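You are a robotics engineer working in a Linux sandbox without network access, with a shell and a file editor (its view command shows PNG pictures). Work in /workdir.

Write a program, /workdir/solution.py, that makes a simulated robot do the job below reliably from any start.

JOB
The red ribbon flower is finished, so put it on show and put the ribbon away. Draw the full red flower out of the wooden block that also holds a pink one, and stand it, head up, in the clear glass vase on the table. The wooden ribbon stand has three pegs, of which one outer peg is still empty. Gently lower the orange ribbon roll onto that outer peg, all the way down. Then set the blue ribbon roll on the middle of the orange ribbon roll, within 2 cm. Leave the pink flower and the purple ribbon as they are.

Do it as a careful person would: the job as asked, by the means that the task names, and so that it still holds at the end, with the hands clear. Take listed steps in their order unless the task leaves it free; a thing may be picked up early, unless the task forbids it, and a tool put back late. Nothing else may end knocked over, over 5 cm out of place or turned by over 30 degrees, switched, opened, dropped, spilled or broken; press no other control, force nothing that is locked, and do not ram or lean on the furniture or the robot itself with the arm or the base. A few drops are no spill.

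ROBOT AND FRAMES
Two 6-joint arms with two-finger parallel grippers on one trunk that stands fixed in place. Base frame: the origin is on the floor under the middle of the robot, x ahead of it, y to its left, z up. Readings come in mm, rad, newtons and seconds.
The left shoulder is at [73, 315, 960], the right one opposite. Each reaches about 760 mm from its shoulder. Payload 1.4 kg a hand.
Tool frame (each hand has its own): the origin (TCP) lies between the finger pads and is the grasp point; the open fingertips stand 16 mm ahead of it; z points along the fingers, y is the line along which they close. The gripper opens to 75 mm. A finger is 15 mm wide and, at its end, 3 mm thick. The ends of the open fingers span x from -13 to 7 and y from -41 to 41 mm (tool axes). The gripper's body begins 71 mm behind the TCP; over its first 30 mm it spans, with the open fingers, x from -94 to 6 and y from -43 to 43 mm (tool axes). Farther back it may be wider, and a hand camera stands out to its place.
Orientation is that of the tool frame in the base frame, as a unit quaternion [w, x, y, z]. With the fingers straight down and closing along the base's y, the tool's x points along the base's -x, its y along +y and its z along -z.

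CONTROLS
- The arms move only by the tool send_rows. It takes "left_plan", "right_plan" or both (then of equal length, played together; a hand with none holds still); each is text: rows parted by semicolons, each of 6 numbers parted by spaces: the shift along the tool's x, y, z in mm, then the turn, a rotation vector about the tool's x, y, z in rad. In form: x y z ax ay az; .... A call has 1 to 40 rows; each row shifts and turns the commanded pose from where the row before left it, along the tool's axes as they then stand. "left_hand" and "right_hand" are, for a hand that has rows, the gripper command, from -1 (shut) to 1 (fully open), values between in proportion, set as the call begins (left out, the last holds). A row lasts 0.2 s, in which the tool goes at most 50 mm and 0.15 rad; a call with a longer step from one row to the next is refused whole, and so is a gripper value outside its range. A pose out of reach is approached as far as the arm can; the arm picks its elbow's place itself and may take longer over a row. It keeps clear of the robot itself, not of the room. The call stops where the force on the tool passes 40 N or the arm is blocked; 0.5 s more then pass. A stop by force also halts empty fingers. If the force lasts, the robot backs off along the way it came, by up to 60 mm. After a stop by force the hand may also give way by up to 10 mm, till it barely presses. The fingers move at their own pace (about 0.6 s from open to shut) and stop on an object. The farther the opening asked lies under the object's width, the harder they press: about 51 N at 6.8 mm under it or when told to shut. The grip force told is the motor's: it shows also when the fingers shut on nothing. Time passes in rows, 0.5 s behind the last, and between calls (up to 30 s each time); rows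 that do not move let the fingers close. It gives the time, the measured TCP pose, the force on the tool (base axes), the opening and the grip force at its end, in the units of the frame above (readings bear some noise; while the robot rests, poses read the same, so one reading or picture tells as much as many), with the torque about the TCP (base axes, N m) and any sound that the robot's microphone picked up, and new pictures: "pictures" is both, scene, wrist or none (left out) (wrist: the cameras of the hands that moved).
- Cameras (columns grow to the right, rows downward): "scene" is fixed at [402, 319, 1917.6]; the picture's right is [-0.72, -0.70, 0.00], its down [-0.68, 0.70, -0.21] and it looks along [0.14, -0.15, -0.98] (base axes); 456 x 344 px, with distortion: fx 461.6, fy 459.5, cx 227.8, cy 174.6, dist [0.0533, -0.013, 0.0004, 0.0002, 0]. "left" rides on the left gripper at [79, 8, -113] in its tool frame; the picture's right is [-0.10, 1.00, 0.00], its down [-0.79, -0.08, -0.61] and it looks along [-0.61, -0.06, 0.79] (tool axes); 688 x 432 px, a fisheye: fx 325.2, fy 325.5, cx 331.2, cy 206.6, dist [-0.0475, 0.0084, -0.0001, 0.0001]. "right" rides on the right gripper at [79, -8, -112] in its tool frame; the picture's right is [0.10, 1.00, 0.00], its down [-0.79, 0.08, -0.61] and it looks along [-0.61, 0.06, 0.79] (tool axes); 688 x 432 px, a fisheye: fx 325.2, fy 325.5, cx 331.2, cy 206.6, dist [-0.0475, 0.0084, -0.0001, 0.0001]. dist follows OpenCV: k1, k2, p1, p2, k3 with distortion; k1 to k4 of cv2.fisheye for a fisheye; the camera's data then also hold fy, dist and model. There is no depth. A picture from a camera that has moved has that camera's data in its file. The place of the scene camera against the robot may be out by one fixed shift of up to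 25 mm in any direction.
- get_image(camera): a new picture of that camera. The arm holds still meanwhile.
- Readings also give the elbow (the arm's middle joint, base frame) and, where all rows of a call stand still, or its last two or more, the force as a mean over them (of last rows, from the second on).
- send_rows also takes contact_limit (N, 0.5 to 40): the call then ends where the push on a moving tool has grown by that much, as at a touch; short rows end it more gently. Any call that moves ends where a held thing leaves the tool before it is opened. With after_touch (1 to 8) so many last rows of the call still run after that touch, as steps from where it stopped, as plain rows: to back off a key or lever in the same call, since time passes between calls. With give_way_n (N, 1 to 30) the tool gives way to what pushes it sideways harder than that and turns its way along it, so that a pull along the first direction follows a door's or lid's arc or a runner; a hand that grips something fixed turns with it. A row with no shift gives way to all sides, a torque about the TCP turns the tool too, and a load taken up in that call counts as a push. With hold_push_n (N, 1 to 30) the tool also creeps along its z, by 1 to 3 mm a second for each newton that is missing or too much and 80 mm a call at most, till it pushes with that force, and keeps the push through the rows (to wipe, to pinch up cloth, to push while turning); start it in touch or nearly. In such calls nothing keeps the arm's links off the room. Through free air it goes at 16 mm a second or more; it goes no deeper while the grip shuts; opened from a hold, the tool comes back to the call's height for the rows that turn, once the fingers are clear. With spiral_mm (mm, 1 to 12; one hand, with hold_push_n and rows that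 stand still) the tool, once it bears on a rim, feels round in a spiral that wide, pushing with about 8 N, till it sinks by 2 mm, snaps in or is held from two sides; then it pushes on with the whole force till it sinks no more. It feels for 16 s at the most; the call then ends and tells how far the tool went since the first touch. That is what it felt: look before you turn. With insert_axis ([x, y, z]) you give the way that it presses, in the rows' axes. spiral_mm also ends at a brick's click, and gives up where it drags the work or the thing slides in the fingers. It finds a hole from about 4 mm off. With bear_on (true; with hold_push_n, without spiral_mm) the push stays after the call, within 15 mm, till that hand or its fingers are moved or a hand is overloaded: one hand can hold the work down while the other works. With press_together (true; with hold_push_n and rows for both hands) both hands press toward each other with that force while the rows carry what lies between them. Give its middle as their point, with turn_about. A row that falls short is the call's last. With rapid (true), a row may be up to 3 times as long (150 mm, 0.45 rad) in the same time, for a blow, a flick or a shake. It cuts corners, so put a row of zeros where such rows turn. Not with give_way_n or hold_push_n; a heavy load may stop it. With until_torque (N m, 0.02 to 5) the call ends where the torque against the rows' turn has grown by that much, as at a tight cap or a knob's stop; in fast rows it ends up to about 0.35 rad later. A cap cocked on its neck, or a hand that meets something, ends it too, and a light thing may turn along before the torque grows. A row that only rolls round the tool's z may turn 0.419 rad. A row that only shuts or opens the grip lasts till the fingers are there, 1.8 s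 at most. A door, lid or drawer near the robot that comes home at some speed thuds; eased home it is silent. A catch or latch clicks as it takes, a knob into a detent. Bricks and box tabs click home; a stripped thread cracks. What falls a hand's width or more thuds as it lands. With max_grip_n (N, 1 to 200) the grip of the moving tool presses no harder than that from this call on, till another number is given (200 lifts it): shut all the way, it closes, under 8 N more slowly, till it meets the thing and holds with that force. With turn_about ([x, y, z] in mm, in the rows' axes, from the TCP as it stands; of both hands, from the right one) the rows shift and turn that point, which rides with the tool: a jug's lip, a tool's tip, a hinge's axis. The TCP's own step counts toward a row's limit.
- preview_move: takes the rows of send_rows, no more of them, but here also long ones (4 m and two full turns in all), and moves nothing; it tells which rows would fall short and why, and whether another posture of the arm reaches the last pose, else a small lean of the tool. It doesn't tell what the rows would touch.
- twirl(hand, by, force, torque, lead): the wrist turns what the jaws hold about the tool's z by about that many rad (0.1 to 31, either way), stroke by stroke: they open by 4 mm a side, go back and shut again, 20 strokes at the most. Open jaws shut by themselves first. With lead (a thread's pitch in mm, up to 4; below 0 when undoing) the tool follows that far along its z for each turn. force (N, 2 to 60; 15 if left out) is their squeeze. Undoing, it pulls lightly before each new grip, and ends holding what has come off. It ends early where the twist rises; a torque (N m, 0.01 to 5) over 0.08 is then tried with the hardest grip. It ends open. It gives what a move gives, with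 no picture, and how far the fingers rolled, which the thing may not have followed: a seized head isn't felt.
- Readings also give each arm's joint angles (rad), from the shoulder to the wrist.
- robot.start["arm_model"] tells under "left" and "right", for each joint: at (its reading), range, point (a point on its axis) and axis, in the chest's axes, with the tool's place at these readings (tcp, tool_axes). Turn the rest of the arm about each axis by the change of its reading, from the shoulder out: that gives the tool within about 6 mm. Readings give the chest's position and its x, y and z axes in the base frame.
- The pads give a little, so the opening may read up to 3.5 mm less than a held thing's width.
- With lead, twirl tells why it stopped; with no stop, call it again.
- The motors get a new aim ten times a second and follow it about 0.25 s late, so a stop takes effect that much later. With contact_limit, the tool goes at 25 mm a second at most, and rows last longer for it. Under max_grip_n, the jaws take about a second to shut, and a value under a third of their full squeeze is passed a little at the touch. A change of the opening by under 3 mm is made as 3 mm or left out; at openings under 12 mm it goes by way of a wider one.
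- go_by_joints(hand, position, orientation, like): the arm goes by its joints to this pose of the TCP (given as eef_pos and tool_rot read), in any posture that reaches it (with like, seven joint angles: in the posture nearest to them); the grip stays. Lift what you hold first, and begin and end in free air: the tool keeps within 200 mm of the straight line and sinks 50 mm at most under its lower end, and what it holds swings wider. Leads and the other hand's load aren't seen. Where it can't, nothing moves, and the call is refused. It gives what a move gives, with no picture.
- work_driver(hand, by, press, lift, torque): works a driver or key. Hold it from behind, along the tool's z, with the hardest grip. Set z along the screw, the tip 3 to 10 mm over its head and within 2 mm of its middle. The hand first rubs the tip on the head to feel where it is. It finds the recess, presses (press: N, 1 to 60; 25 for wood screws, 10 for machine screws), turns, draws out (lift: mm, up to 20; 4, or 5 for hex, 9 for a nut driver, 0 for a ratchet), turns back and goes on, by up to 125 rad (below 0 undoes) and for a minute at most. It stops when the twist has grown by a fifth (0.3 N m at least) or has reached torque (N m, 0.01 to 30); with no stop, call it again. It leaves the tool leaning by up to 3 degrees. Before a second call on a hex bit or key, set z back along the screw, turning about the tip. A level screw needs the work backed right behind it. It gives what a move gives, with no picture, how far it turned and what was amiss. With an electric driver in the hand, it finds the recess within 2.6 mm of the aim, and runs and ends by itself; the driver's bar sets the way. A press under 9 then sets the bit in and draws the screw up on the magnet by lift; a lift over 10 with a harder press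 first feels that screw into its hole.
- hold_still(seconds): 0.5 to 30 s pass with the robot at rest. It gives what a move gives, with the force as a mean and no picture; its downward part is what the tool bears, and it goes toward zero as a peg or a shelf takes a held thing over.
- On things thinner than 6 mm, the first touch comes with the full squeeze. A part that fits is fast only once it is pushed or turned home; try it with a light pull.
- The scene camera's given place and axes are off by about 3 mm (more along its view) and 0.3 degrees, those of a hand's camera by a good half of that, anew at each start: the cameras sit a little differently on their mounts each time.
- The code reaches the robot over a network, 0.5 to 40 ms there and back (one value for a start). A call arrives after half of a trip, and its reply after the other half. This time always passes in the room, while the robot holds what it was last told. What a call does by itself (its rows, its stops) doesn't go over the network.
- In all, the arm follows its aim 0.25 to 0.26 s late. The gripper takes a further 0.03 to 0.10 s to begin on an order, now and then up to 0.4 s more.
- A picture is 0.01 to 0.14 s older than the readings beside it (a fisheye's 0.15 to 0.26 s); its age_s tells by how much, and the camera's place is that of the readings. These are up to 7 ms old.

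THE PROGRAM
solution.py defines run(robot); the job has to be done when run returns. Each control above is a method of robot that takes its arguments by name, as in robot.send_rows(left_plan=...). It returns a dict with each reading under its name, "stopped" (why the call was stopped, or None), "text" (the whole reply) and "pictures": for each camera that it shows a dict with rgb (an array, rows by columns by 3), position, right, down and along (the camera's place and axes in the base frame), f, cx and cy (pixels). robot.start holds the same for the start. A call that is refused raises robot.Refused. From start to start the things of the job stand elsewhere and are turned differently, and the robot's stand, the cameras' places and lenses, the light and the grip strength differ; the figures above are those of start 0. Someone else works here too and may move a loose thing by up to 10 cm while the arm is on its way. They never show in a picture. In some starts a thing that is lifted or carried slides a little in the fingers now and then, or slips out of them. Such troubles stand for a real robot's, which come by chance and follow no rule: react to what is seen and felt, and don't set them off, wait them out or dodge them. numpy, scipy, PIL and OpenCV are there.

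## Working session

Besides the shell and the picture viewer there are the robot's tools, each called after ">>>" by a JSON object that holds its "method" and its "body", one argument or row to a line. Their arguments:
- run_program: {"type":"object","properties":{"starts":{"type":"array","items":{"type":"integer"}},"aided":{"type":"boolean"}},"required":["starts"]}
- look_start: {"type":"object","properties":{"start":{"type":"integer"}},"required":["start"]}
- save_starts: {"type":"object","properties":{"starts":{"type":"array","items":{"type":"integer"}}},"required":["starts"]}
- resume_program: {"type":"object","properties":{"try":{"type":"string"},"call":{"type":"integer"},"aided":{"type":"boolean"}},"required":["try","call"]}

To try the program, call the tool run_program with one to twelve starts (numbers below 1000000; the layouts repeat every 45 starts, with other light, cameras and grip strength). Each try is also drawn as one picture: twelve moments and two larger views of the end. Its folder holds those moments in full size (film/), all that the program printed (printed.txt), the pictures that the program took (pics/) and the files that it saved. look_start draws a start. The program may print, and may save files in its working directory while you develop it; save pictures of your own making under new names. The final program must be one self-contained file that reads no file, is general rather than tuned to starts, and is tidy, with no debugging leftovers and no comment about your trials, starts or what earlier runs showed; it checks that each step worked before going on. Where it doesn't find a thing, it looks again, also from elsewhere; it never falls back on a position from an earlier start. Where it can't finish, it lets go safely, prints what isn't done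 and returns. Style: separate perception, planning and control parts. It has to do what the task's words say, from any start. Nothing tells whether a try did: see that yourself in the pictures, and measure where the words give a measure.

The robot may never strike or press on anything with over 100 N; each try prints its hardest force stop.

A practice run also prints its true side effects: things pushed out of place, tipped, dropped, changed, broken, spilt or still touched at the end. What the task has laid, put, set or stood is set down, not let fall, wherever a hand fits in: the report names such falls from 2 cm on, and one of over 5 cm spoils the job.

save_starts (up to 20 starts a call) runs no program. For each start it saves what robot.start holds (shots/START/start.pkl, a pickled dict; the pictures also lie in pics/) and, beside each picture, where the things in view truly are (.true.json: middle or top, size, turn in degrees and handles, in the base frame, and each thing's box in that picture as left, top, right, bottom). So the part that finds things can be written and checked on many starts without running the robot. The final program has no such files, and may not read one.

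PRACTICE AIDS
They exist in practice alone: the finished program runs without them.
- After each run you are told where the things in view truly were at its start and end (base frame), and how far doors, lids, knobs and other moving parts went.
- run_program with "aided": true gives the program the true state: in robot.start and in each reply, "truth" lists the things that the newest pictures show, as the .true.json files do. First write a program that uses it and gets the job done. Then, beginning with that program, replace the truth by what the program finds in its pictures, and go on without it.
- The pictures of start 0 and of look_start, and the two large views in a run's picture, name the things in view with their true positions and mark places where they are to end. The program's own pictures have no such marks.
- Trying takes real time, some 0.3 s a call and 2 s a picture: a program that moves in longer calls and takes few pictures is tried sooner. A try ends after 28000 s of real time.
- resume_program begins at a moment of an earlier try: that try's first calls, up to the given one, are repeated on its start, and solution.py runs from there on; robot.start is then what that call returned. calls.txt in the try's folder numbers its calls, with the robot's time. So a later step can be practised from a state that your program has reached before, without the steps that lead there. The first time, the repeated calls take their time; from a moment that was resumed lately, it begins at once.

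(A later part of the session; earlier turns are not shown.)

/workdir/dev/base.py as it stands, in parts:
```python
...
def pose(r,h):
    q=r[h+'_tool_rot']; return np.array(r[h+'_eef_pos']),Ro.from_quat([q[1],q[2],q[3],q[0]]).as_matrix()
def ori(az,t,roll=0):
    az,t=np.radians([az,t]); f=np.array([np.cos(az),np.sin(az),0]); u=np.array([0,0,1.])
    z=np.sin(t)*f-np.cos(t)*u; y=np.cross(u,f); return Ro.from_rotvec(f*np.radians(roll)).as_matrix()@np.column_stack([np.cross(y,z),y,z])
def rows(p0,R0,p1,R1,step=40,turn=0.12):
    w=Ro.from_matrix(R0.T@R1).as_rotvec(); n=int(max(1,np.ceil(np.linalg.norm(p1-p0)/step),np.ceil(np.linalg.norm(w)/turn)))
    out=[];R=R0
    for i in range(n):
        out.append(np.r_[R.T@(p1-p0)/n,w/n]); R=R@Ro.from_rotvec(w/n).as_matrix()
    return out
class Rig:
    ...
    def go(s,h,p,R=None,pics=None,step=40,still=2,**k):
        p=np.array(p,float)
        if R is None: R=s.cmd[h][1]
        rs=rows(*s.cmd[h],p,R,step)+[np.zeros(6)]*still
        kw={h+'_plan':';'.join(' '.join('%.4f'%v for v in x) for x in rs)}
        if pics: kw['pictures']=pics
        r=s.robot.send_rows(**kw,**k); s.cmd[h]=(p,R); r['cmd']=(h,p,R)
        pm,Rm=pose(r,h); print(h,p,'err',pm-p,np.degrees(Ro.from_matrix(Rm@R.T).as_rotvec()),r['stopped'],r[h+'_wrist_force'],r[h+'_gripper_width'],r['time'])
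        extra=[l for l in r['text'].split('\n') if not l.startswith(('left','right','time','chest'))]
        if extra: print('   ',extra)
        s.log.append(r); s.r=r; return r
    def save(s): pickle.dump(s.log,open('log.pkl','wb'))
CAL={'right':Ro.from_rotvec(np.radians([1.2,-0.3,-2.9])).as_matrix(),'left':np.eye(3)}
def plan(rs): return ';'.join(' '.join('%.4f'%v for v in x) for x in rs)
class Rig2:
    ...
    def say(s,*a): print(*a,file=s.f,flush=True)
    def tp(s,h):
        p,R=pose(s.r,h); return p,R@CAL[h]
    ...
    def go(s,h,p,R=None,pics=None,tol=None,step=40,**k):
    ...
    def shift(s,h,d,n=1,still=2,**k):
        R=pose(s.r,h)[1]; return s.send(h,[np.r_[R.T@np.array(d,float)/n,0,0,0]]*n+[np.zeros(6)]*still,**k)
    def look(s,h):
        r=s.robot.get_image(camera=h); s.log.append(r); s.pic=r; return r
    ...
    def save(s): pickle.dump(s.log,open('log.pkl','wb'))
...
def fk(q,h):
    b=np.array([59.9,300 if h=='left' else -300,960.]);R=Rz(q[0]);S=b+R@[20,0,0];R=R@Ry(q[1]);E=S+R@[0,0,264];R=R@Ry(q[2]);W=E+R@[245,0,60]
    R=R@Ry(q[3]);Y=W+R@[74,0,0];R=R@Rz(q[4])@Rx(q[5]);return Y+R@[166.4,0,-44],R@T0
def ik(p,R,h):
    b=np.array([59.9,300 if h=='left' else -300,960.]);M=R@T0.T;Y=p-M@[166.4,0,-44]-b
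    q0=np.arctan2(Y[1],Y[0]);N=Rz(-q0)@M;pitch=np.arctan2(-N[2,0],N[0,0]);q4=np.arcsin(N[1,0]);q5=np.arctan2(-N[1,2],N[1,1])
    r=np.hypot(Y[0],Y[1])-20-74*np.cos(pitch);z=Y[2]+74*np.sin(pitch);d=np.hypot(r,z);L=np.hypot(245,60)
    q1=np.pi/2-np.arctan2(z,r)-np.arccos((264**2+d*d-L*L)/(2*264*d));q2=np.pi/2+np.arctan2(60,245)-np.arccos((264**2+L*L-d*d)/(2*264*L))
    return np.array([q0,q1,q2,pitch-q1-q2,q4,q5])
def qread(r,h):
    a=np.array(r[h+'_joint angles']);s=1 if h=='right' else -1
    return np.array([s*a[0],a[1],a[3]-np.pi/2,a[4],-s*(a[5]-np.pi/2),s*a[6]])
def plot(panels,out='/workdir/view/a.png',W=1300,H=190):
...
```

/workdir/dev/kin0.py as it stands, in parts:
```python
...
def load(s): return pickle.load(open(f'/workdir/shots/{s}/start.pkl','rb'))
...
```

View /workdir/view/a.png

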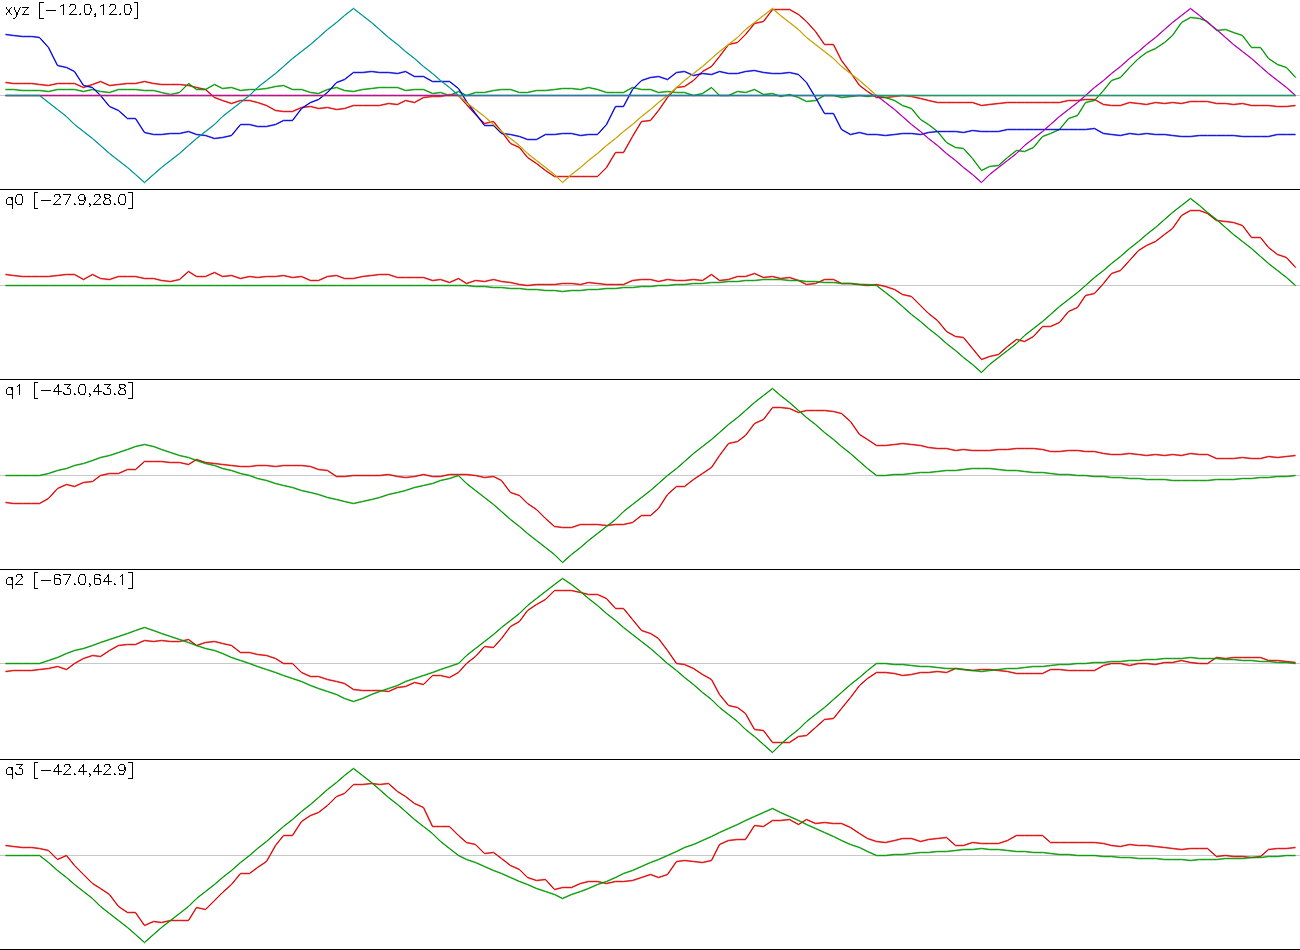

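```bash
cd /workdir; cat >> dev/base.py <<'E'
BAND=np.array([3.5,11,9,7,5,4])/1000
def jac(q,h):
    p,R=fk(q,h);J=[]
    for d in np.eye(6)*1e-5:
        p1,R1=fk(q+d,h);J.append(np.r_[p1-p,Ro.from_matrix(R1@R.T).as_rotvec()]/1e-5)
    return np.array(J).T
class Rig3(Rig2):
    def __init__(s,robot):
        super().__init__(robot); s.e={h:np.zeros(6) for h in('left','right')}
    def q(s,h): return ik(*pose(s.r,h),h)
    def send(s,h,rs,pics=None,**k):
        q0=s.q(h);p,R=fk(q0+s.e[h],h)
        for x in rs: p=p+R@x[:3];R=R@Ro.from_rotvec(x[3:]).as_matrix()
        qc=ik(p,R,h);r=super().send(h,rs,pics,**k)
        s.e[h]=np.clip(qc-s.q(h),-1.3*BAND,1.3*BAND) if not r['stopped'] else np.zeros(6)
        return r
    def nudge(s,h,p,R,gain=1,n=2,**k):
        q=s.q(h);p0,R0=pose(s.r,h);J=jac(q,h);W=np.array([1,1,1,25,25,25.])
        err=np.r_[p-p0,Ro.from_matrix(R@CAL[h].T@R0.T).as_rotvec()]
        best=None
        for m in range(64):
            use=np.array([(m>>j)&1 for j in range(6)],bool);dq=np.zeros(6)
            if m: dq[use]=np.linalg.lstsq(np.vstack([(J*W[:,None])[:,use],np.eye(use.sum())*20]),np.r_[err*W,np.zeros(use.sum())],rcond=None)[0]
            lever=np.linalg.norm(J[:3],axis=0);jump=np.where(use,np.maximum(.8*BAND-np.sign(dq)*s.e[h],0),0)
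            c=np.sum(((J@dq-err)*W)**2)+np.sum((.12*jump*lever)**2)+np.sum((use*lever*.0005)**2)
            if best is None or c<best[0]: best=c,dq*gain+np.sign(dq)*jump
        a=fk(q+s.e[h],h);b=fk(q+s.e[h]+best[1],h);rs=rows(*a,*b)
        return s.send(h,[rs[0]/n]*n+[np.zeros(6)] if len(rs)==1 else rs+[np.zeros(6)],**k)
E
sed -i "s/'%.4f'%v for v in x) for x in rs)$/'%.6f'%v for v in x) for x in rs)/" dev/base.py
cat > solution.py <<'E'
import sys; sys.path.insert(0,'/workdir/dev')
from base import *
def run(robot):
    g=Rig3(robot); h='right'
    try: job(g,h)
    finally: g.save()
def job(g,h):
    T=g.r['truth']
    peg=np.array([t['top'] for t in T if 'peg' in t['name']][0]); 
    b=np.array([60,-300,0.]); azo=lambda p:np.degrees(np.arctan2(*(p-b)[[1,0]]))
    off=np.array([-3,-3,1]); tilt=36
    def fine(p,R,tol=.7,n=8):
        for i in range(n):
            if np.linalg.norm(p-g.tp(h)[0])<tol: break
            g.nudge(h,p,R); g.say('   err',g.tp(h)[0]-p,g.e[h]*1e3)
    for k,size in enumerate((54,57)):
        roll=lambda:[t for t in g.log[-1]['truth'] if t['name']=='ribbon roll' and t['size'][0]==size][0]
        o=np.array([t['centre'] for t in T if t['name']=='ribbon roll' and t['size'][0]==size][0])
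        R=ori(azo(o),tilt)
        g.go(h,[g.tp(h)[0][0],g.tp(h)[0][1],900]); g.go(h,o+[0,0,128]-off,R)
        g.go(h,o+[0,0,30]-off,R); fine(o+[0,0,7]-off,R,1.2); g.look(h)
        g.shift(h,[0,0,0],still=7,right_hand=-1,max_grip_n=40,pics='wrist'); g.say(roll())
        g.shift(h,[0,0,115],3,pics='wrist'); g.say(roll())
        R=ori(azo(peg),tilt)
        g.go(h,[peg[0],peg[1],892]-off,R,'wrist'); D=[]
        for z in (877,874,872,870,869):
            D.append(np.array(roll()['centre'])-g.tp(h)[0]); d=np.mean(D[-3:],0); g.say(roll())
            fine(np.array([peg[0],peg[1],z])-d,R); g.look(h)
        for z in range(868,858,-1): fine(np.array([peg[0],peg[1],z])-d,R,.5,1)
        g.look(h); g.say(roll())
        if roll()['centre'][2]>864: return
        for z in list(range(850,790+25*k,-10))+[790+25*k]: fine(np.array([peg[0],peg[1],z])-d,R,1,2)
        g.look(h); g.say(roll())
        if k==1:
            for dd in ([0,1,0],[0,2,0],[0,3,0],[0,4,0],[0,5,0],[0,6,0],[0,4,0],[0,2,0],[0,0,0],[0,-2,0],[0,-4,0]):
                fine(np.array([peg[0],peg[1],817])-d+dd,R,.5,2); g.look(h); g.say('PUSH',roll()['centre'],[t.get('top') for t in g.log[-1]['truth'] if 'peg' in t['name']])
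        g.shift(h,[0,0,0],still=4,right_hand=1,pics='wrist'); g.say(roll())
        g.shift(h,-R[:,2]*50,2); g.shift(h,[0,0,80],2,pics='wrist')
E
```

```text
(no output)
```

>>> {"method": "run_program", "body": {
  "starts": [15],
  "aided": true
}}

```text
start 15: the program ran to its end; ended at 135 s after 126 calls; force stops 0; side effects: roll blue is still touched; picture: runs/009_start15/film.png
truly, at the start (base frame, mm): finished flower middle [571.0, 280.0, 868.0], turned -90.0 degrees; glass vase middle [547.0, 161.0, 825.0], turned -169.0 degrees; ribbon roll middle [423.0, -234.0, 772.0], turned 46.0 degrees; third ribbon stand peg top [580.0, -165.0, 776.0], turned -90.0 degrees; ribbon roll middle [480.0, -18.0, 772.0], turned 145.0 degrees; glued petal middle [405.0, 306.0, 954.0], its own corners [[415.0, 303.0, 949.0], [408.0, 318.0, 962.0], [393.0, 311.0, 962.0], [400.0, 296.0, 949.0]], 84% lying open; finished flower middle [421.0, 280.0, 868.0], turned -90.0 degrees; glued petal middle [433.0, 303.0, 955.0], its own corners [[436.0, 292.0, 951.0], [445.0, 305.0, 965.0], [432.0, 315.0, 964.0], [423.0, 302.0, 950.0]], 78% lying open; ribbon end middle [405.0, -217.0, 773.0], its own corners [[436.0, -209.0, 760.0], [390.0, -246.0, 760.0], [390.0, -246.0, 785.0], [436.0, -209.0, 785.0]], 16% lying open; glued petal middle [416.0, 300.0, 966.0], its own corners [[424.0, 297.0, 959.0], [423.0, 303.0, 979.0], [407.0, 303.0, 978.0], [408.0, 296.0, 958.0]], 42% lying open; glued petal middle [389.0, 283.0, 954.0], its own corners [[396.0, 291.0, 949.0], [381.0, 293.0, 963.0], [379.0, 276.0, 962.0], [395.0, 274.0, 949.0]], 84% lying open; glued petal middle [396.0, 280.0, 965.0], its own corners [[400.0, 288.0, 958.0], [393.0, 288.0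, 977.0], [393.0, 272.0, 977.0], [400.0, 272.0, 958.0]], 44% lying open; glued petal middle [436.0, 280.0, 967.0], its own corners [[433.0, 272.0, 959.0], [439.0, 272.0, 979.0], [438.0, 288.0, 979.0], [433.0, 288.0, 959.0]], 37% lying open; glued petal middle [445.0, 276.0, 956.0], its own corners [[437.0, 269.0, 950.0], [452.0, 267.0, 965.0], [454.0, 283.0, 966.0], [440.0, 285.0, 950.0]], 80% lying open; glued petal middle [401.0, 256.0, 954.0], its own corners [[398.0, 266.0, 948.0], [389.0, 254.0, 963.0], [403.0, 244.0, 963.0], [412.0, 258.0, 950.0]], 82% lying open; glued petal middle [415.0, 261.0, 966.0], its own corners [[407.0, 264.0, 958.0], [406.0, 258.0, 978.0], [422.0, 257.0, 979.0], [424.0, 263.0, 959.0]], 38% lying open
truly, at the end (base frame, mm): finished flower middle [571.0, 280.0, 868.0], turned -90.0 degrees; glass vase middle [547.0, 161.0, 825.0], turned -169.0 degrees; ribbon roll middle [580.0, -165.0, 788.0], turned 53.0 degrees; third ribbon stand peg top [580.0, -164.0, 776.0], turned -90.0 degrees; ribbon roll middle [582.0, -165.0, 867.0], turned 124.0 degrees; ribbon end middle [556.0, -156.0, 868.0], its own corners [[566.0, -141.0, 856.0], [550.0, -174.0, 856.0], [551.0, -174.0, 880.0], [567.0, -141.0, 880.0]], 21% lying open; ribbon end middle [559.0, -152.0, 789.0], its own corners [[590.0, -138.0, 776.0], [546.0, -182.0, 776.0], [546.0, -182.0, 801.0], [590.0, -139.0, 801.0]], 17% lying open; glued petal middle [405.0, 306.0, 954.0], its own corners [[415.0, 303.0, 949.0], [408.0, 318.0, 962.0], [393.0, 311.0, 962.0], [400.0, 296.0, 949.0]], 84% lying open; ribbon stand middle [580.0, -79.0, 807.0], turned -90.0 degrees; finished flower middle [421.0, 280.0, 868.0], turned -90.0 degrees; glued petal middle [433.0, 303.0, 955.0],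 its own corners [[436.0, 292.0, 951.0], [445.0, 305.0, 965.0], [432.0, 315.0, 964.0], [423.0, 302.0, 950.0]], 78% lying open; glued petal middle [416.0, 300.0, 966.0], its own corners [[424.0, 297.0, 959.0], [423.0, 303.0, 979.0], [407.0, 303.0, 978.0], [408.0, 296.0, 958.0]], 42% lying open; glued petal middle [389.0, 283.0, 954.0], its own corners [[396.0, 291.0, 949.0], [381.0, 293.0, 963.0], [379.0, 276.0, 962.0], [395.0, 274.0, 949.0]], 84% lying open; glued petal middle [396.0, 280.0, 965.0], its own corners [[400.0, 288.0, 958.0], [393.0, 288.0, 977.0], [393.0, 272.0, 977.0], [400.0, 272.0, 958.0]], 44% lying open; glued petal middle [436.0, 280.0, 967.0], its own corners [[433.0, 272.0, 959.0], [439.0, 272.0, 979.0], [438.0, 288.0, 979.0], [433.0, 288.0, 959.0]], 37% lying open; glued petal middle [445.0, 276.0, 956.0], its own corners [[437.0, 269.0, 950.0], [452.0, 267.0, 965.0], [454.0, 283.0, 966.0], [440.0, 285.0, 950.0]], 80% lying open
```

```bash
cd /workdir; python3 - <<'E'
import re
L=open('runs/009_start15/log.txt').read().split('\n')
o=''
for l in L:
    m=re.match(r'(\d+) right (\[.*?\]) .*F (\[.*?\]) w ([\d.]+)',l)
    if m: o+='\n'+m[1]+' F'+m[3].replace(' ','')
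    elif l.startswith('   err'): o+=' '+re.sub(r'\s+',' ',l.split(']')[0])+']'
    elif l.startswith('{'): d=eval(l); o+=f"  ROLL {d['centre']} {d['yaw']} {d['tilt']}"
o=o.split('\n')
print('\n'.join(o[3:62])); print('...'); print('\n'.join(o[-26:]))
E
```

```text
3 F[-0.48,-1.19,2.49]
4 F[-2.6,-1.7,3.6]  err [-3.5 -0.7 -0.1]
5 F[-3.8,-1.8,6.2]  err [-3.2 -0.6 0. ]
6 F[-5.9,-2.2,7.8]  err [-3.1 -0.5 -0.2]
7 F[-5.4,-2.1,11.6]  err [-2.7 -0.7 -0.3]
8 F[-6.4,-3.1,12.2]  err [-2.6 -0.5 -0.3]
9 F[-7.0,-1.6,12.6]  err [-2.5 -0.8 -0.3]
10 F[-8.5,-1.6,14.1]  err [-2.5 -0.4 -0.4]
11 F[-10.3,-1.4,14.7]  err [-2.4 -0.7 -0.4]
13 F[-2.52,-1.01,4.4]  ROLL [424.0, -234.0, 773.0] 46.0 1
14 F[0.0,-0.77,-2.32]  ROLL [421.0, -233.0, 878.0] 46.0 1
15 F[-6.32,-1.87,-0.86]  ROLL [567.0, -171.0, 897.0] 50.0 2
16 F[-5.9,-1.4,-0.7]  err [-2. -0.8 -2.5]
17 F[-5.0,-1.0,-0.4]  err [ 0.5 0.8 -0.9]
18 F[-2.7,-0.8,-0.7]  err [ 0.1 0.4 -0.1]  ROLL [580.0, -164.0, 877.0] 51.0 3
20 F[-9.1,-2.8,-0.5]  err [-0.45 -0.5 -2.25]
21 F[-1.5,-0.9,-0.2]  err [ 0.05 0.1 -0.75]
22 F[-11.3,-4.5,-1.2]  err [0.75 0.4 1.05]
23 F[1.4,1.4,1.0]  err [ 0.05 -0.7 0.35]
24 F[-1.0,-0.3,1.8]  err [-0.45 1.5 0.45]
25 F[0.4,0.2,0.3]  err [-0.25 0.3 0.25]  ROLL [580.0, -164.0, 875.0] 51.0 4
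27 F[0.7,1.2,1.6]  err [-0.27 -0.07 1.4 ]
28 F[2.7,0.0,1.7]  err [-1.77 -0.17 -4.6 ]
29 F[-2.9,-0.4,0.0]  err [-1.27 -0.67 -3. ]
30 F[-4.5,-1.1,-0.4]  err [1.33 0.03 0.7 ]
31 F[-5.5,-1.2,-0.4]  err [0.33 0.13 1.1 ]
32 F[-3.4,0.1,-0.2]  err [0.13 0.33 0. ]  ROLL [580.0, -164.0, 873.0] 51.0 4
34 F[-5.3,-1.4,-1.1]  err [-1.1 -0.77 -2.17]
35 F[-4.5,-0.9,-0.3]  err [-0.6 0.13 -1.47]
36 F[-6.3,-1.6,0.0]  err [ 0.2 0.03 -0.37]  ROLL [580.0, -165.0, 870.0] 51.0 5
38 F[-7.5,-1.9,-0.8]  err [ 0.07 -0.37 -0.83]
39 F[-5.6,-1.9,-0.8]  err [ 0.27 1.03 -1.23]
40 F[-11.9,-3.0,-1.4]  err [-0.03 0.73 0.17]
41 F[0.3,0.0,-0.4]  err [-0.03 0.43 0.67]
42 F[0.6,-0.2,0.4]  err [ 0.07 -1.57 -2.43]
43 F[0.2,0.1,-1.2]  err [ 0.17 0.43 -1.43]
44 F[2.2,1.6,-0.4]  err [ 0.27 0.33 -1.23]
45 F[8.6,3.4,-0.4]  err [-0.23 -0.97 -3.83]
47 F[5.7,1.3,-0.1]  err [-0.33 0.43 -1.13]
48 F[6.2,1.2,-1.0]  err [ 0.97 -0.37 1.37]
49 F[7.8,1.5,-0.6]  err [-0.33 0.83 -0.53]
50 F[3.2,1.1,-0.5]  err [-0.03 -0.37 0.37]
51 F[8.7,2.3,0.4]  err [-0.23 -0.97 -1.03]
52 F[-3.5,-2.3,-1.1]  err [ 0.07 1.53 -1.03]
53 F[-2.4,0.1,-2.0]  err [-0.13 -0.77 0.37]
54 F[5.8,1.4,0.8]  err [-0.63 0.33 -2.03]
55 F[0.2,0.6,-1.4]  err [-0.43 -0.27 -0.83]
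56 F[-1.6,-0.6,-1.3]  err [1.17 0.03 1.17]  ROLL [581.0, -164.0, 859.0] 51.0 3
58 F[4.4,1.1,-0.2]  err [-1.03 -0.17 -2.63]
59 F[1.0,1.1,-1.9]  err [ 0.37 0.53 -1.93]
60 F[6.0,0.8,-1.0]  err [-0.33 -0.57 0.27]
61 F[4.4,1.3,-0.5]  err [-0.43 -0.57 0.77]
62 F[6.4,1.4,-0.3]  err [ 0.07 -0.67 -0.13]
63 F[-0.6,0.0,1.8]  err [-0.73 0.93 3.57]
64 F[-3.4,-0.5,1.2]  err [-2.03 -0.07 -4.73]
65 F[-5.1,-1.3,0.6]  err [-0.23 -0.07 -0.63]
66 F[-4.2,-1.0,0.8]  err [ 0.07 -0.37 0.37]
67 F[-6.2,-1.4,1.1]  err [-0.83 -0.17 0.27]  ROLL [579.0, -164.0, 790.0] 51.0 3
69 F[-6.14,-1.73,0.76]  ROLL [579.0, -165.0, 788.0] 53.0 0
...
96 F[-5.4,-1.1,0.3]  err [0.9 0.8 1.95]
97 F[-3.3,-0.7,0.5]  err [-0.1 -1.2 -0.25]
98 F[-5.9,-0.7,-1.4]  err [-0.6 0.2 -0.75]
99 F[-5.1,-0.6,0.9]  err [1.6 0.3 0.95]
100 F[-3.0,-0.5,0.0]  err [0.1 0.4 0.55]  ROLL [580.0, -164.0, 875.0] 124.0 3
102 F[0.7,0.0,1.0]  err [0.67 0.2 2.1 ]
103 F[1.4,0.7,0.7]  err [-0.23 -0.2 -1. ]
104 F[2.2,1.6,0.2]  err [ 0.47 -0.5 -0.6 ]
105 F[-1.8,0.0,0.2]  err [-0.13 0.1 -1.9 ]
106 F[-6.5,-1.5,-0.6]  err [0.57 0.5 0.7 ]
107 F[-1.3,0.2,0.9]  err [0.67 0.2 0.7 ]
108 F[1.6,0.3,1.1]  err [-0.33 0. -0.7 ]
109 F[-2.6,-0.7,-0.4]  err [-0.23 0.4 -0.9 ]  ROLL [580.0, -165.0, 871.0] 124.0 4
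111 F[-0.3,-0.9,0.5]  err [ 0.1 -0.27 1.07]
112 F[2.9,-0.2,1.2]  err [ 0.5 0.13 -0.23]  ROLL [580.0, -165.0, 870.0] 124.0 3
114 F[0.5,0.7,1.2]  err [-0.13 0.07 -0.23]
116 F[3.5,1.1,0.5]  err [ 1.17 -0.23 -0.53]
117 F[0.9,0.7,0.9]  err [ 1.07 -0.03 0.37]
118 F[1.3,-0.2,1.4]  err [ 1.07 -0.03 1.27]
119 F[3.8,1.4,2.3]  err [1.17 0.57 2.27]
120 F[4.5,2.0,3.7]  err [1.27 0.17 3.17]
121 F[0.8,0.4,4.5]  err [1.37 0.27 3.97]
122 F[3.1,1.1,5.8]  err [ 1.77 -0.13 4.87]
123 F[1.3,0.5,5.8]  err [ 1.57 -0.03 5.67]
124 F[-5.7,-0.9,5.8]  err [ 1.77 -0.03 6.07]
125 F[-12.3,-2.2,7.9]  err [1.97 0.07 6.57]  ROLL [582.0, -165.0, 867.0] 124.0 1
```

```bash
cd /workdir; cat > solution.py <<'E'
import sys; sys.path.insert(0,'/workdir/dev')
from base import *
def run(robot):
    h='right'; r=robot.start; L=[]
    p0=np.array([560,-330,900.]);R0=ori(0,40)
    r=robot.send_rows(right_plan=plan(rows(*pose(r,h),p0,R0)+[np.zeros(6)]*2))
    qc=ik(p0,R0,h)
    def step(dq,tag,n=1,still=0,**k):
        nonlocal qc
        rs=rows(*fk(qc,h),*fk(qc+dq,h)); qc=qc+dq
        r=robot.send_rows(right_plan=plan([rs[0]/n]*n+[np.zeros(6)]*still),**k); L.append((tag,qc,r))
    E=np.eye(6)/1000
    for i in range(16): step(E[0]*.05*(-1)**i,'noop')
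    for j,s in((0,1),(1,2),(3,2)):
        for i in range(30): step(E[j]*s*(1 if i<15 else -1),'q%d'%j)
    for i in range(30): step(E[1]*2*(1 if i<15 else -1),'q1slow',4,2)
    for i in range(30): step(E[1]*2*(1 if i<15 else -1),'q1cl',1,0,contact_limit=20)
    for i in range(10): L.append(('hold',qc,robot.hold_still(seconds=1)))
    pickle.dump(L,open('log.pkl','wb'))
E
cat > dev/j2.py <<'E'
from base import *
L=pickle.load(open(sys.argv[1]+'/log.pkl','rb'));h='right'
q0=L[0][1]
Q=np.array([ik(*pose(l[2],h),h) for l in L])-q0;QC=np.array([l[1] for l in L])-q0
Q2=np.array([qread(l[2],h) for l in L])-q0
plot([('q%d'%j,[Q[:,j]*1e3,QC[:,j]*1e3,Q2[:,j]*1e3]) for j in range(5)],H=170)
print(np.diff([l[2]['time'] for l in L])[::10])
E
```

```text
(no output)
```

>>> {"method": "run_program", "body": {
  "starts": [30],
  "aided": true
}}

```text
start 30: the program ran to its end; ended at 164 s after 177 calls; force stops 0; side effects: none; picture: runs/010_start30/film.png
truly, at the start (base frame, mm): finished flower middle [671.0, 280.0, 868.0], turned -90.0 degrees; glass vase middle [540.0, 52.0, 825.0], turned -54.0 degrees; ribbon roll middle [613.0, -282.0, 772.0], turned -22.0 degrees; third ribbon stand peg top [680.0, -165.0, 776.0], turned -90.0 degrees; ribbon roll middle [547.0, -51.0, 772.0], turned 170.0 degrees; glued petal middle [489.0, 283.0, 954.0], its own corners [[496.0, 291.0, 949.0], [481.0, 293.0, 963.0], [479.0, 276.0, 962.0], [495.0, 274.0, 949.0]], 84% lying open; glued petal middle [496.0, 280.0, 965.0], its own corners [[500.0, 288.0, 958.0], [493.0, 288.0, 977.0], [493.0, 272.0, 977.0], [500.0, 272.0, 958.0]], 44% lying open; glued petal middle [505.0, 306.0, 954.0], its own corners [[515.0, 303.0, 949.0], [508.0, 318.0, 962.0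], [493.0, 311.0, 962.0], [500.0, 296.0, 949.0]], 84% lying open; glued petal middle [501.0, 256.0, 954.0], its own corners [[498.0, 266.0, 948.0], [489.0, 254.0, 963.0], [503.0, 244.0, 963.0], [512.0, 258.0, 950.0]], 82% lying open; finished flower middle [521.0, 280.0, 868.0], turned -90.0 degrees; glued petal middle [516.0, 300.0, 966.0], its own corners [[524.0, 297.0, 959.0], [523.0, 303.0, 979.0], [507.0, 303.0, 978.0], [508.0, 296.0, 958.0]], 42% lying open; glued petal middle [515.0, 261.0, 966.0], its own corners [[507.0, 264.0, 958.0], [506.0, 258.0, 978.0], [522.0, 257.0, 979.0], [524.0, 263.0, 959.0]], 38% lying open; glued petal middle [526.0, 254.0, 955.0], its own corners [[516.0, 257.0, 950.0], [521.0, 242.0, 964.0], [537.0, 248.0, 965.0], [532.0, 263.0, 951.0]], 81% lying open; glued petal middle [533.0, 303.0, 955.0], its own corners [[536.0, 292.0, 951.0], [545.0, 305.0, 965.0], [532.0, 315.0, 964.0], [523.0, 302.0, 950.0]], 78% lying open; glued petal middle [536.0, 280.0, 967.0], its own corners [[533.0, 272.0, 959.0], [539.0, 272.0, 979.0], [538.0, 288.0, 979.0], [533.0, 288.0, 959.0]], 37% lying open; glued petal middle [545.0, 276.0, 956.0], its own corners [[537.0, 269.0, 950.0], [552.0, 267.0, 965.0], [554.0, 283.0, 966.0], [540.0, 285.0, 950.0]], 80% lying open
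truly, at the end (base frame, mm): finished flower middle [671.0, 280.0, 868.0], turned -90.0 degrees; glass vase middle [540.0, 52.0, 825.0], turned -54.0 degrees; ribbon roll middle [613.0, -282.0, 772.0], turned -22.0 degrees; third ribbon stand peg top [680.0, -165.0, 776.0], turned -90.0 degrees; ribbon roll middle [547.0, -51.0, 772.0], turned 170.0 degrees; ribbon end middle [622.0, -259.0, 773.0], its own corners [[641.0, -285.0, 760.0], [590.0, -256.0, 760.0], [590.0, -256.0, 785.0], [641.0, -285.0, 785.0]], 16% lying open; glued petal middle [489.0, 283.0, 954.0], its own corners [[496.0, 291.0, 949.0], [481.0, 293.0, 963.0], [479.0, 276.0, 962.0], [495.0, 274.0, 949.0]], 84% lying open; glued petal middle [496.0, 280.0, 965.0], its own corners [[500.0, 288.0, 958.0], [493.0, 288.0, 977.0], [493.0, 272.0, 977.0], [500.0, 272.0, 958.0]], 44% lying open; glued petal middle [505.0, 306.0, 954.0], its own corners [[515.0, 303.0, 949.0], [508.0, 318.0, 962.0], [493.0, 311.0, 962.0], [500.0, 296.0, 949.0]], 84% lying open; glued petal middle [501.0, 256.0, 954.0], its own corners [[498.0, 266.0, 948.0], [489.0, 254.0, 963.0], [503.0, 244.0, 963.0], [512.0, 258.0, 950.0]], 82% lying open; finished flower middle [521.0, 280.0, 868.0], turned -90.0 degrees; glued petal middle [516.0, 300.0, 966.0], its own corners [[524.0, 297.0, 959.0], [523.0, 303.0, 979.0], [507.0, 303.0, 978.0], [508.0, 296.0, 958.0]], 42% lying open; glued petal middle [515.0, 261.0, 966.0], its own corners [[507.0, 264.0, 958.0], [506.0, 258.0, 978.0], [522.0, 257.0, 979.0], [524.0, 263.0, 959.0]], 38% lying open; glued petal middle [526.0, 254.0, 955.0], its own corners [[516.0, 257.0, 950.0], [521.0, 242.0, 964.0], [537.0, 248.0, 965.0], [532.0, 263.0, 951.0]], 81% lying open; glued petal middle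 [533.0, 303.0, 955.0], its own corners [[536.0, 292.0, 951.0], [545.0, 305.0, 965.0], [532.0, 315.0, 964.0], [523.0, 302.0, 950.0]], 78% lying open; glued petal middle [536.0, 280.0, 967.0], its own corners [[533.0, 272.0, 959.0], [539.0, 272.0, 979.0], [538.0, 288.0, 979.0], [533.0, 288.0, 959.0]], 37% lying open
```

```bash
cd /workdir; python3 dev/j2.py runs/010_start30
```

```text
[0.7 0.8 0.7 0.7 0.7 0.7 0.7 0.8 0.7 0.7 0.7 1.7 1.7 1.7 0.7 0.7 0.7 1.5]
```

View /workdir/view/a.png

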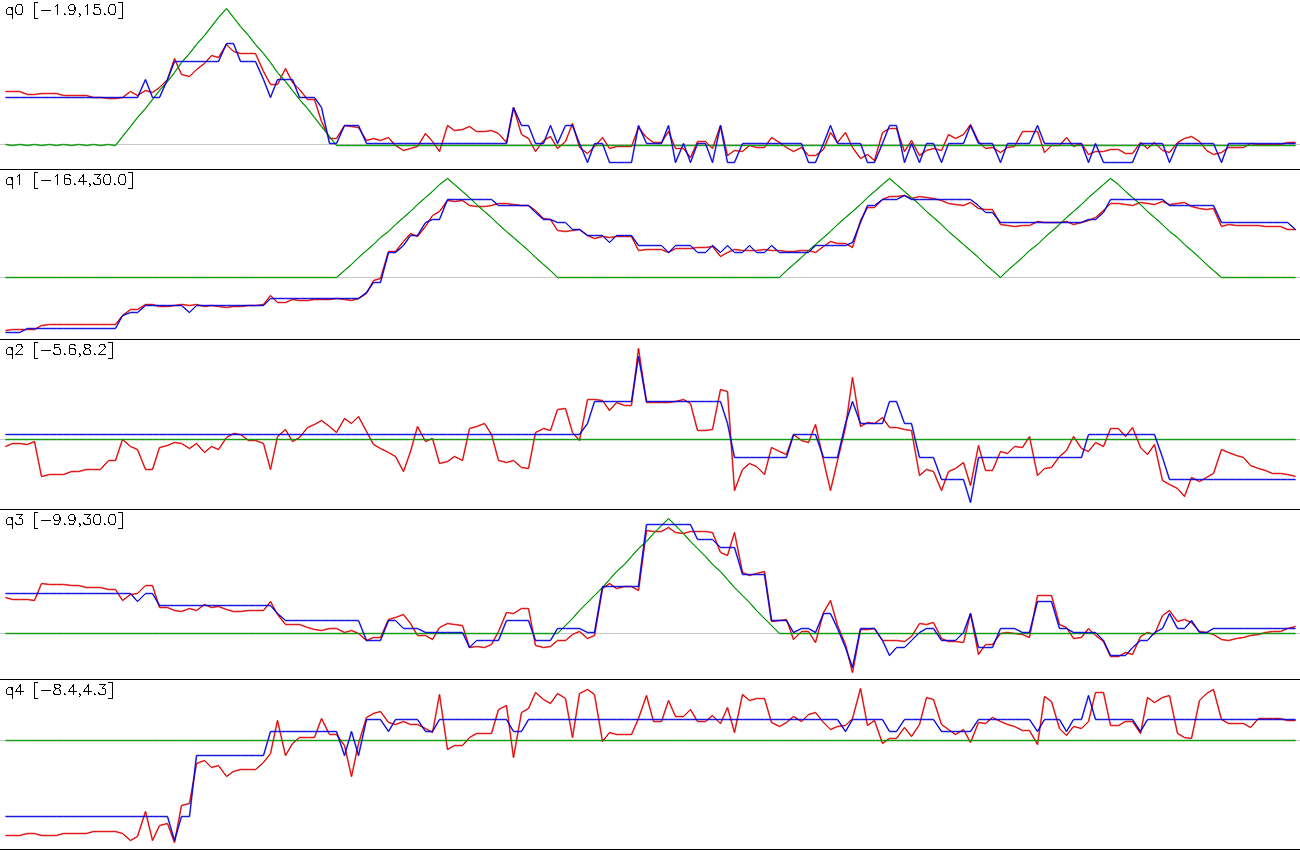

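```bash
cd /workdir; cat > solution.py <<'E'
import sys; sys.path.insert(0,'/workdir/dev')
from base import *
def run(robot):
    h='right'; r=robot.start; L=[]
    p0=np.array([560,-330,920.]);R0=ori(0,40)
    r=robot.send_rows(right_plan=plan(rows(*pose(r,h),p0,R0)+[np.zeros(6)]*2))
    for k,n in enumerate((1,5,10,20,40)):
        for i in range(28):
            d=R0.T@[0,0,-1. if i<14 else 1.]
            r=robot.send_rows(right_plan=plan([np.r_[d/n,0,0,0]]*n)); L.append((n,r))
    pickle.dump(L,open('log.pkl','wb'))
E
cat > dev/j3.py <<'E'
from base import *
L=pickle.load(open(sys.argv[1]+'/log.pkl','rb'));h='right'
P=np.array([pose(l[1],h)[0] for l in L])-[560,-330,920]
plot([('xyz'[j],[P[:,j]]) for j in range(3)],H=170)
print(np.diff([l[1]['time'] for l in L])[::14])
E
```

```text
(no output)
```

>>> {"method": "run_program", "body": {
  "starts": [30],
  "aided": true
}}

```text
start 30: the program ran to its end; ended at 498 s after 141 calls; force stops 0; side effects: none; picture: runs/011_start30/film.png
truly, at the start (base frame, mm): finished flower middle [671.0, 280.0, 868.0], turned -90.0 degrees; glass vase middle [540.0, 52.0, 825.0], turned -54.0 degrees; ribbon roll middle [613.0, -282.0, 772.0], turned -22.0 degrees; third ribbon stand peg top [680.0, -165.0, 776.0], turned -90.0 degrees; ribbon roll middle [547.0, -51.0, 772.0], turned 170.0 degrees; glued petal middle [489.0, 283.0, 954.0], its own corners [[496.0, 291.0, 949.0], [481.0, 293.0, 963.0], [479.0, 276.0, 962.0], [495.0, 274.0, 949.0]], 84% lying open; glued petal middle [496.0, 280.0, 965.0], its own corners [[500.0, 288.0, 958.0], [493.0, 288.0, 977.0], [493.0, 272.0, 977.0], [500.0, 272.0, 958.0]], 44% lying open; glued petal middle [505.0, 306.0, 954.0], its own corners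 [[515.0, 303.0, 949.0], [508.0, 318.0, 962.0], [493.0, 311.0, 962.0], [500.0, 296.0, 949.0]], 84% lying open; glued petal middle [501.0, 256.0, 954.0], its own corners [[498.0, 266.0, 948.0], [489.0, 254.0, 963.0], [503.0, 244.0, 963.0], [512.0, 258.0, 950.0]], 82% lying open; finished flower middle [521.0, 280.0, 868.0], turned -90.0 degrees; glued petal middle [516.0, 300.0, 966.0], its own corners [[524.0, 297.0, 959.0], [523.0, 303.0, 979.0], [507.0, 303.0, 978.0], [508.0, 296.0, 958.0]], 42% lying open; glued petal middle [515.0, 261.0, 966.0], its own corners [[507.0, 264.0, 958.0], [506.0, 258.0, 978.0], [522.0, 257.0, 979.0], [524.0, 263.0, 959.0]], 38% lying open; glued petal middle [526.0, 254.0, 955.0], its own corners [[516.0, 257.0, 950.0], [521.0, 242.0, 964.0], [537.0, 248.0, 965.0], [532.0, 263.0, 951.0]], 81% lying open; glued petal middle [533.0, 303.0, 955.0], its own corners [[536.0, 292.0, 951.0], [545.0, 305.0, 965.0], [532.0, 315.0, 964.0], [523.0, 302.0, 950.0]], 78% lying open; glued petal middle [536.0, 280.0, 967.0], its own corners [[533.0, 272.0, 959.0], [539.0, 272.0, 979.0], [538.0, 288.0, 979.0], [533.0, 288.0, 959.0]], 37% lying open; glued petal middle [545.0, 276.0, 956.0], its own corners [[537.0, 269.0, 950.0], [552.0, 267.0, 965.0], [554.0, 283.0, 966.0], [540.0, 285.0, 950.0]], 80% lying open
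truly, at the end (base frame, mm): finished flower middle [671.0, 280.0, 868.0], turned -90.0 degrees; glass vase middle [540.0, 52.0, 825.0], turned -54.0 degrees; ribbon roll middle [613.0, -282.0, 772.0], turned -22.0 degrees; third ribbon stand peg top [680.0, -165.0, 776.0], turned -90.0 degrees; ribbon roll middle [547.0, -51.0, 772.0], turned 170.0 degrees; ribbon end middle [622.0, -259.0, 773.0], its own corners [[641.0, -285.0, 760.0], [590.0, -256.0, 760.0], [590.0, -256.0, 785.0], [641.0, -285.0, 785.0]], 16% lying open; glued petal middle [489.0, 283.0, 954.0], its own corners [[496.0, 291.0, 949.0], [481.0, 293.0, 963.0], [479.0, 276.0, 962.0], [495.0, 274.0, 949.0]], 84% lying open; glued petal middle [496.0, 280.0, 965.0], its own corners [[500.0, 288.0, 958.0], [493.0, 288.0, 977.0], [493.0, 272.0, 977.0], [500.0, 272.0, 958.0]], 44% lying open; glued petal middle [505.0, 306.0, 954.0], its own corners [[515.0, 303.0, 949.0], [508.0, 318.0, 962.0], [493.0, 311.0, 962.0], [500.0, 296.0, 949.0]], 84% lying open; glued petal middle [501.0, 256.0, 954.0], its own corners [[498.0, 266.0, 948.0], [489.0, 254.0, 963.0], [503.0, 244.0, 963.0], [512.0, 258.0, 950.0]], 82% lying open; finished flower middle [521.0, 280.0, 868.0], turned -90.0 degrees; glued petal middle [516.0, 300.0, 966.0], its own corners [[524.0, 297.0, 959.0], [523.0, 303.0, 979.0], [507.0, 303.0, 978.0], [508.0, 296.0, 958.0]], 42% lying open; glued petal middle [515.0, 261.0, 966.0], its own corners [[507.0, 264.0, 958.0], [506.0, 258.0, 978.0], [522.0, 257.0, 979.0], [524.0, 263.0, 959.0]], 38% lying open; glued petal middle [526.0, 254.0, 955.0], its own corners [[516.0, 257.0, 950.0], [521.0, 242.0, 964.0], [537.0, 248.0, 965.0], [532.0, 263.0, 951.0]], 81% lying open; glued petal middle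 [533.0, 303.0, 955.0], its own corners [[536.0, 292.0, 951.0], [545.0, 305.0, 965.0], [532.0, 315.0, 964.0], [523.0, 302.0, 950.0]], 78% lying open; glued petal middle [536.0, 280.0, 967.0], its own corners [[533.0, 272.0, 959.0], [539.0, 272.0, 979.0], [538.0, 288.0, 979.0], [533.0, 288.0, 959.0]], 37% lying open
```

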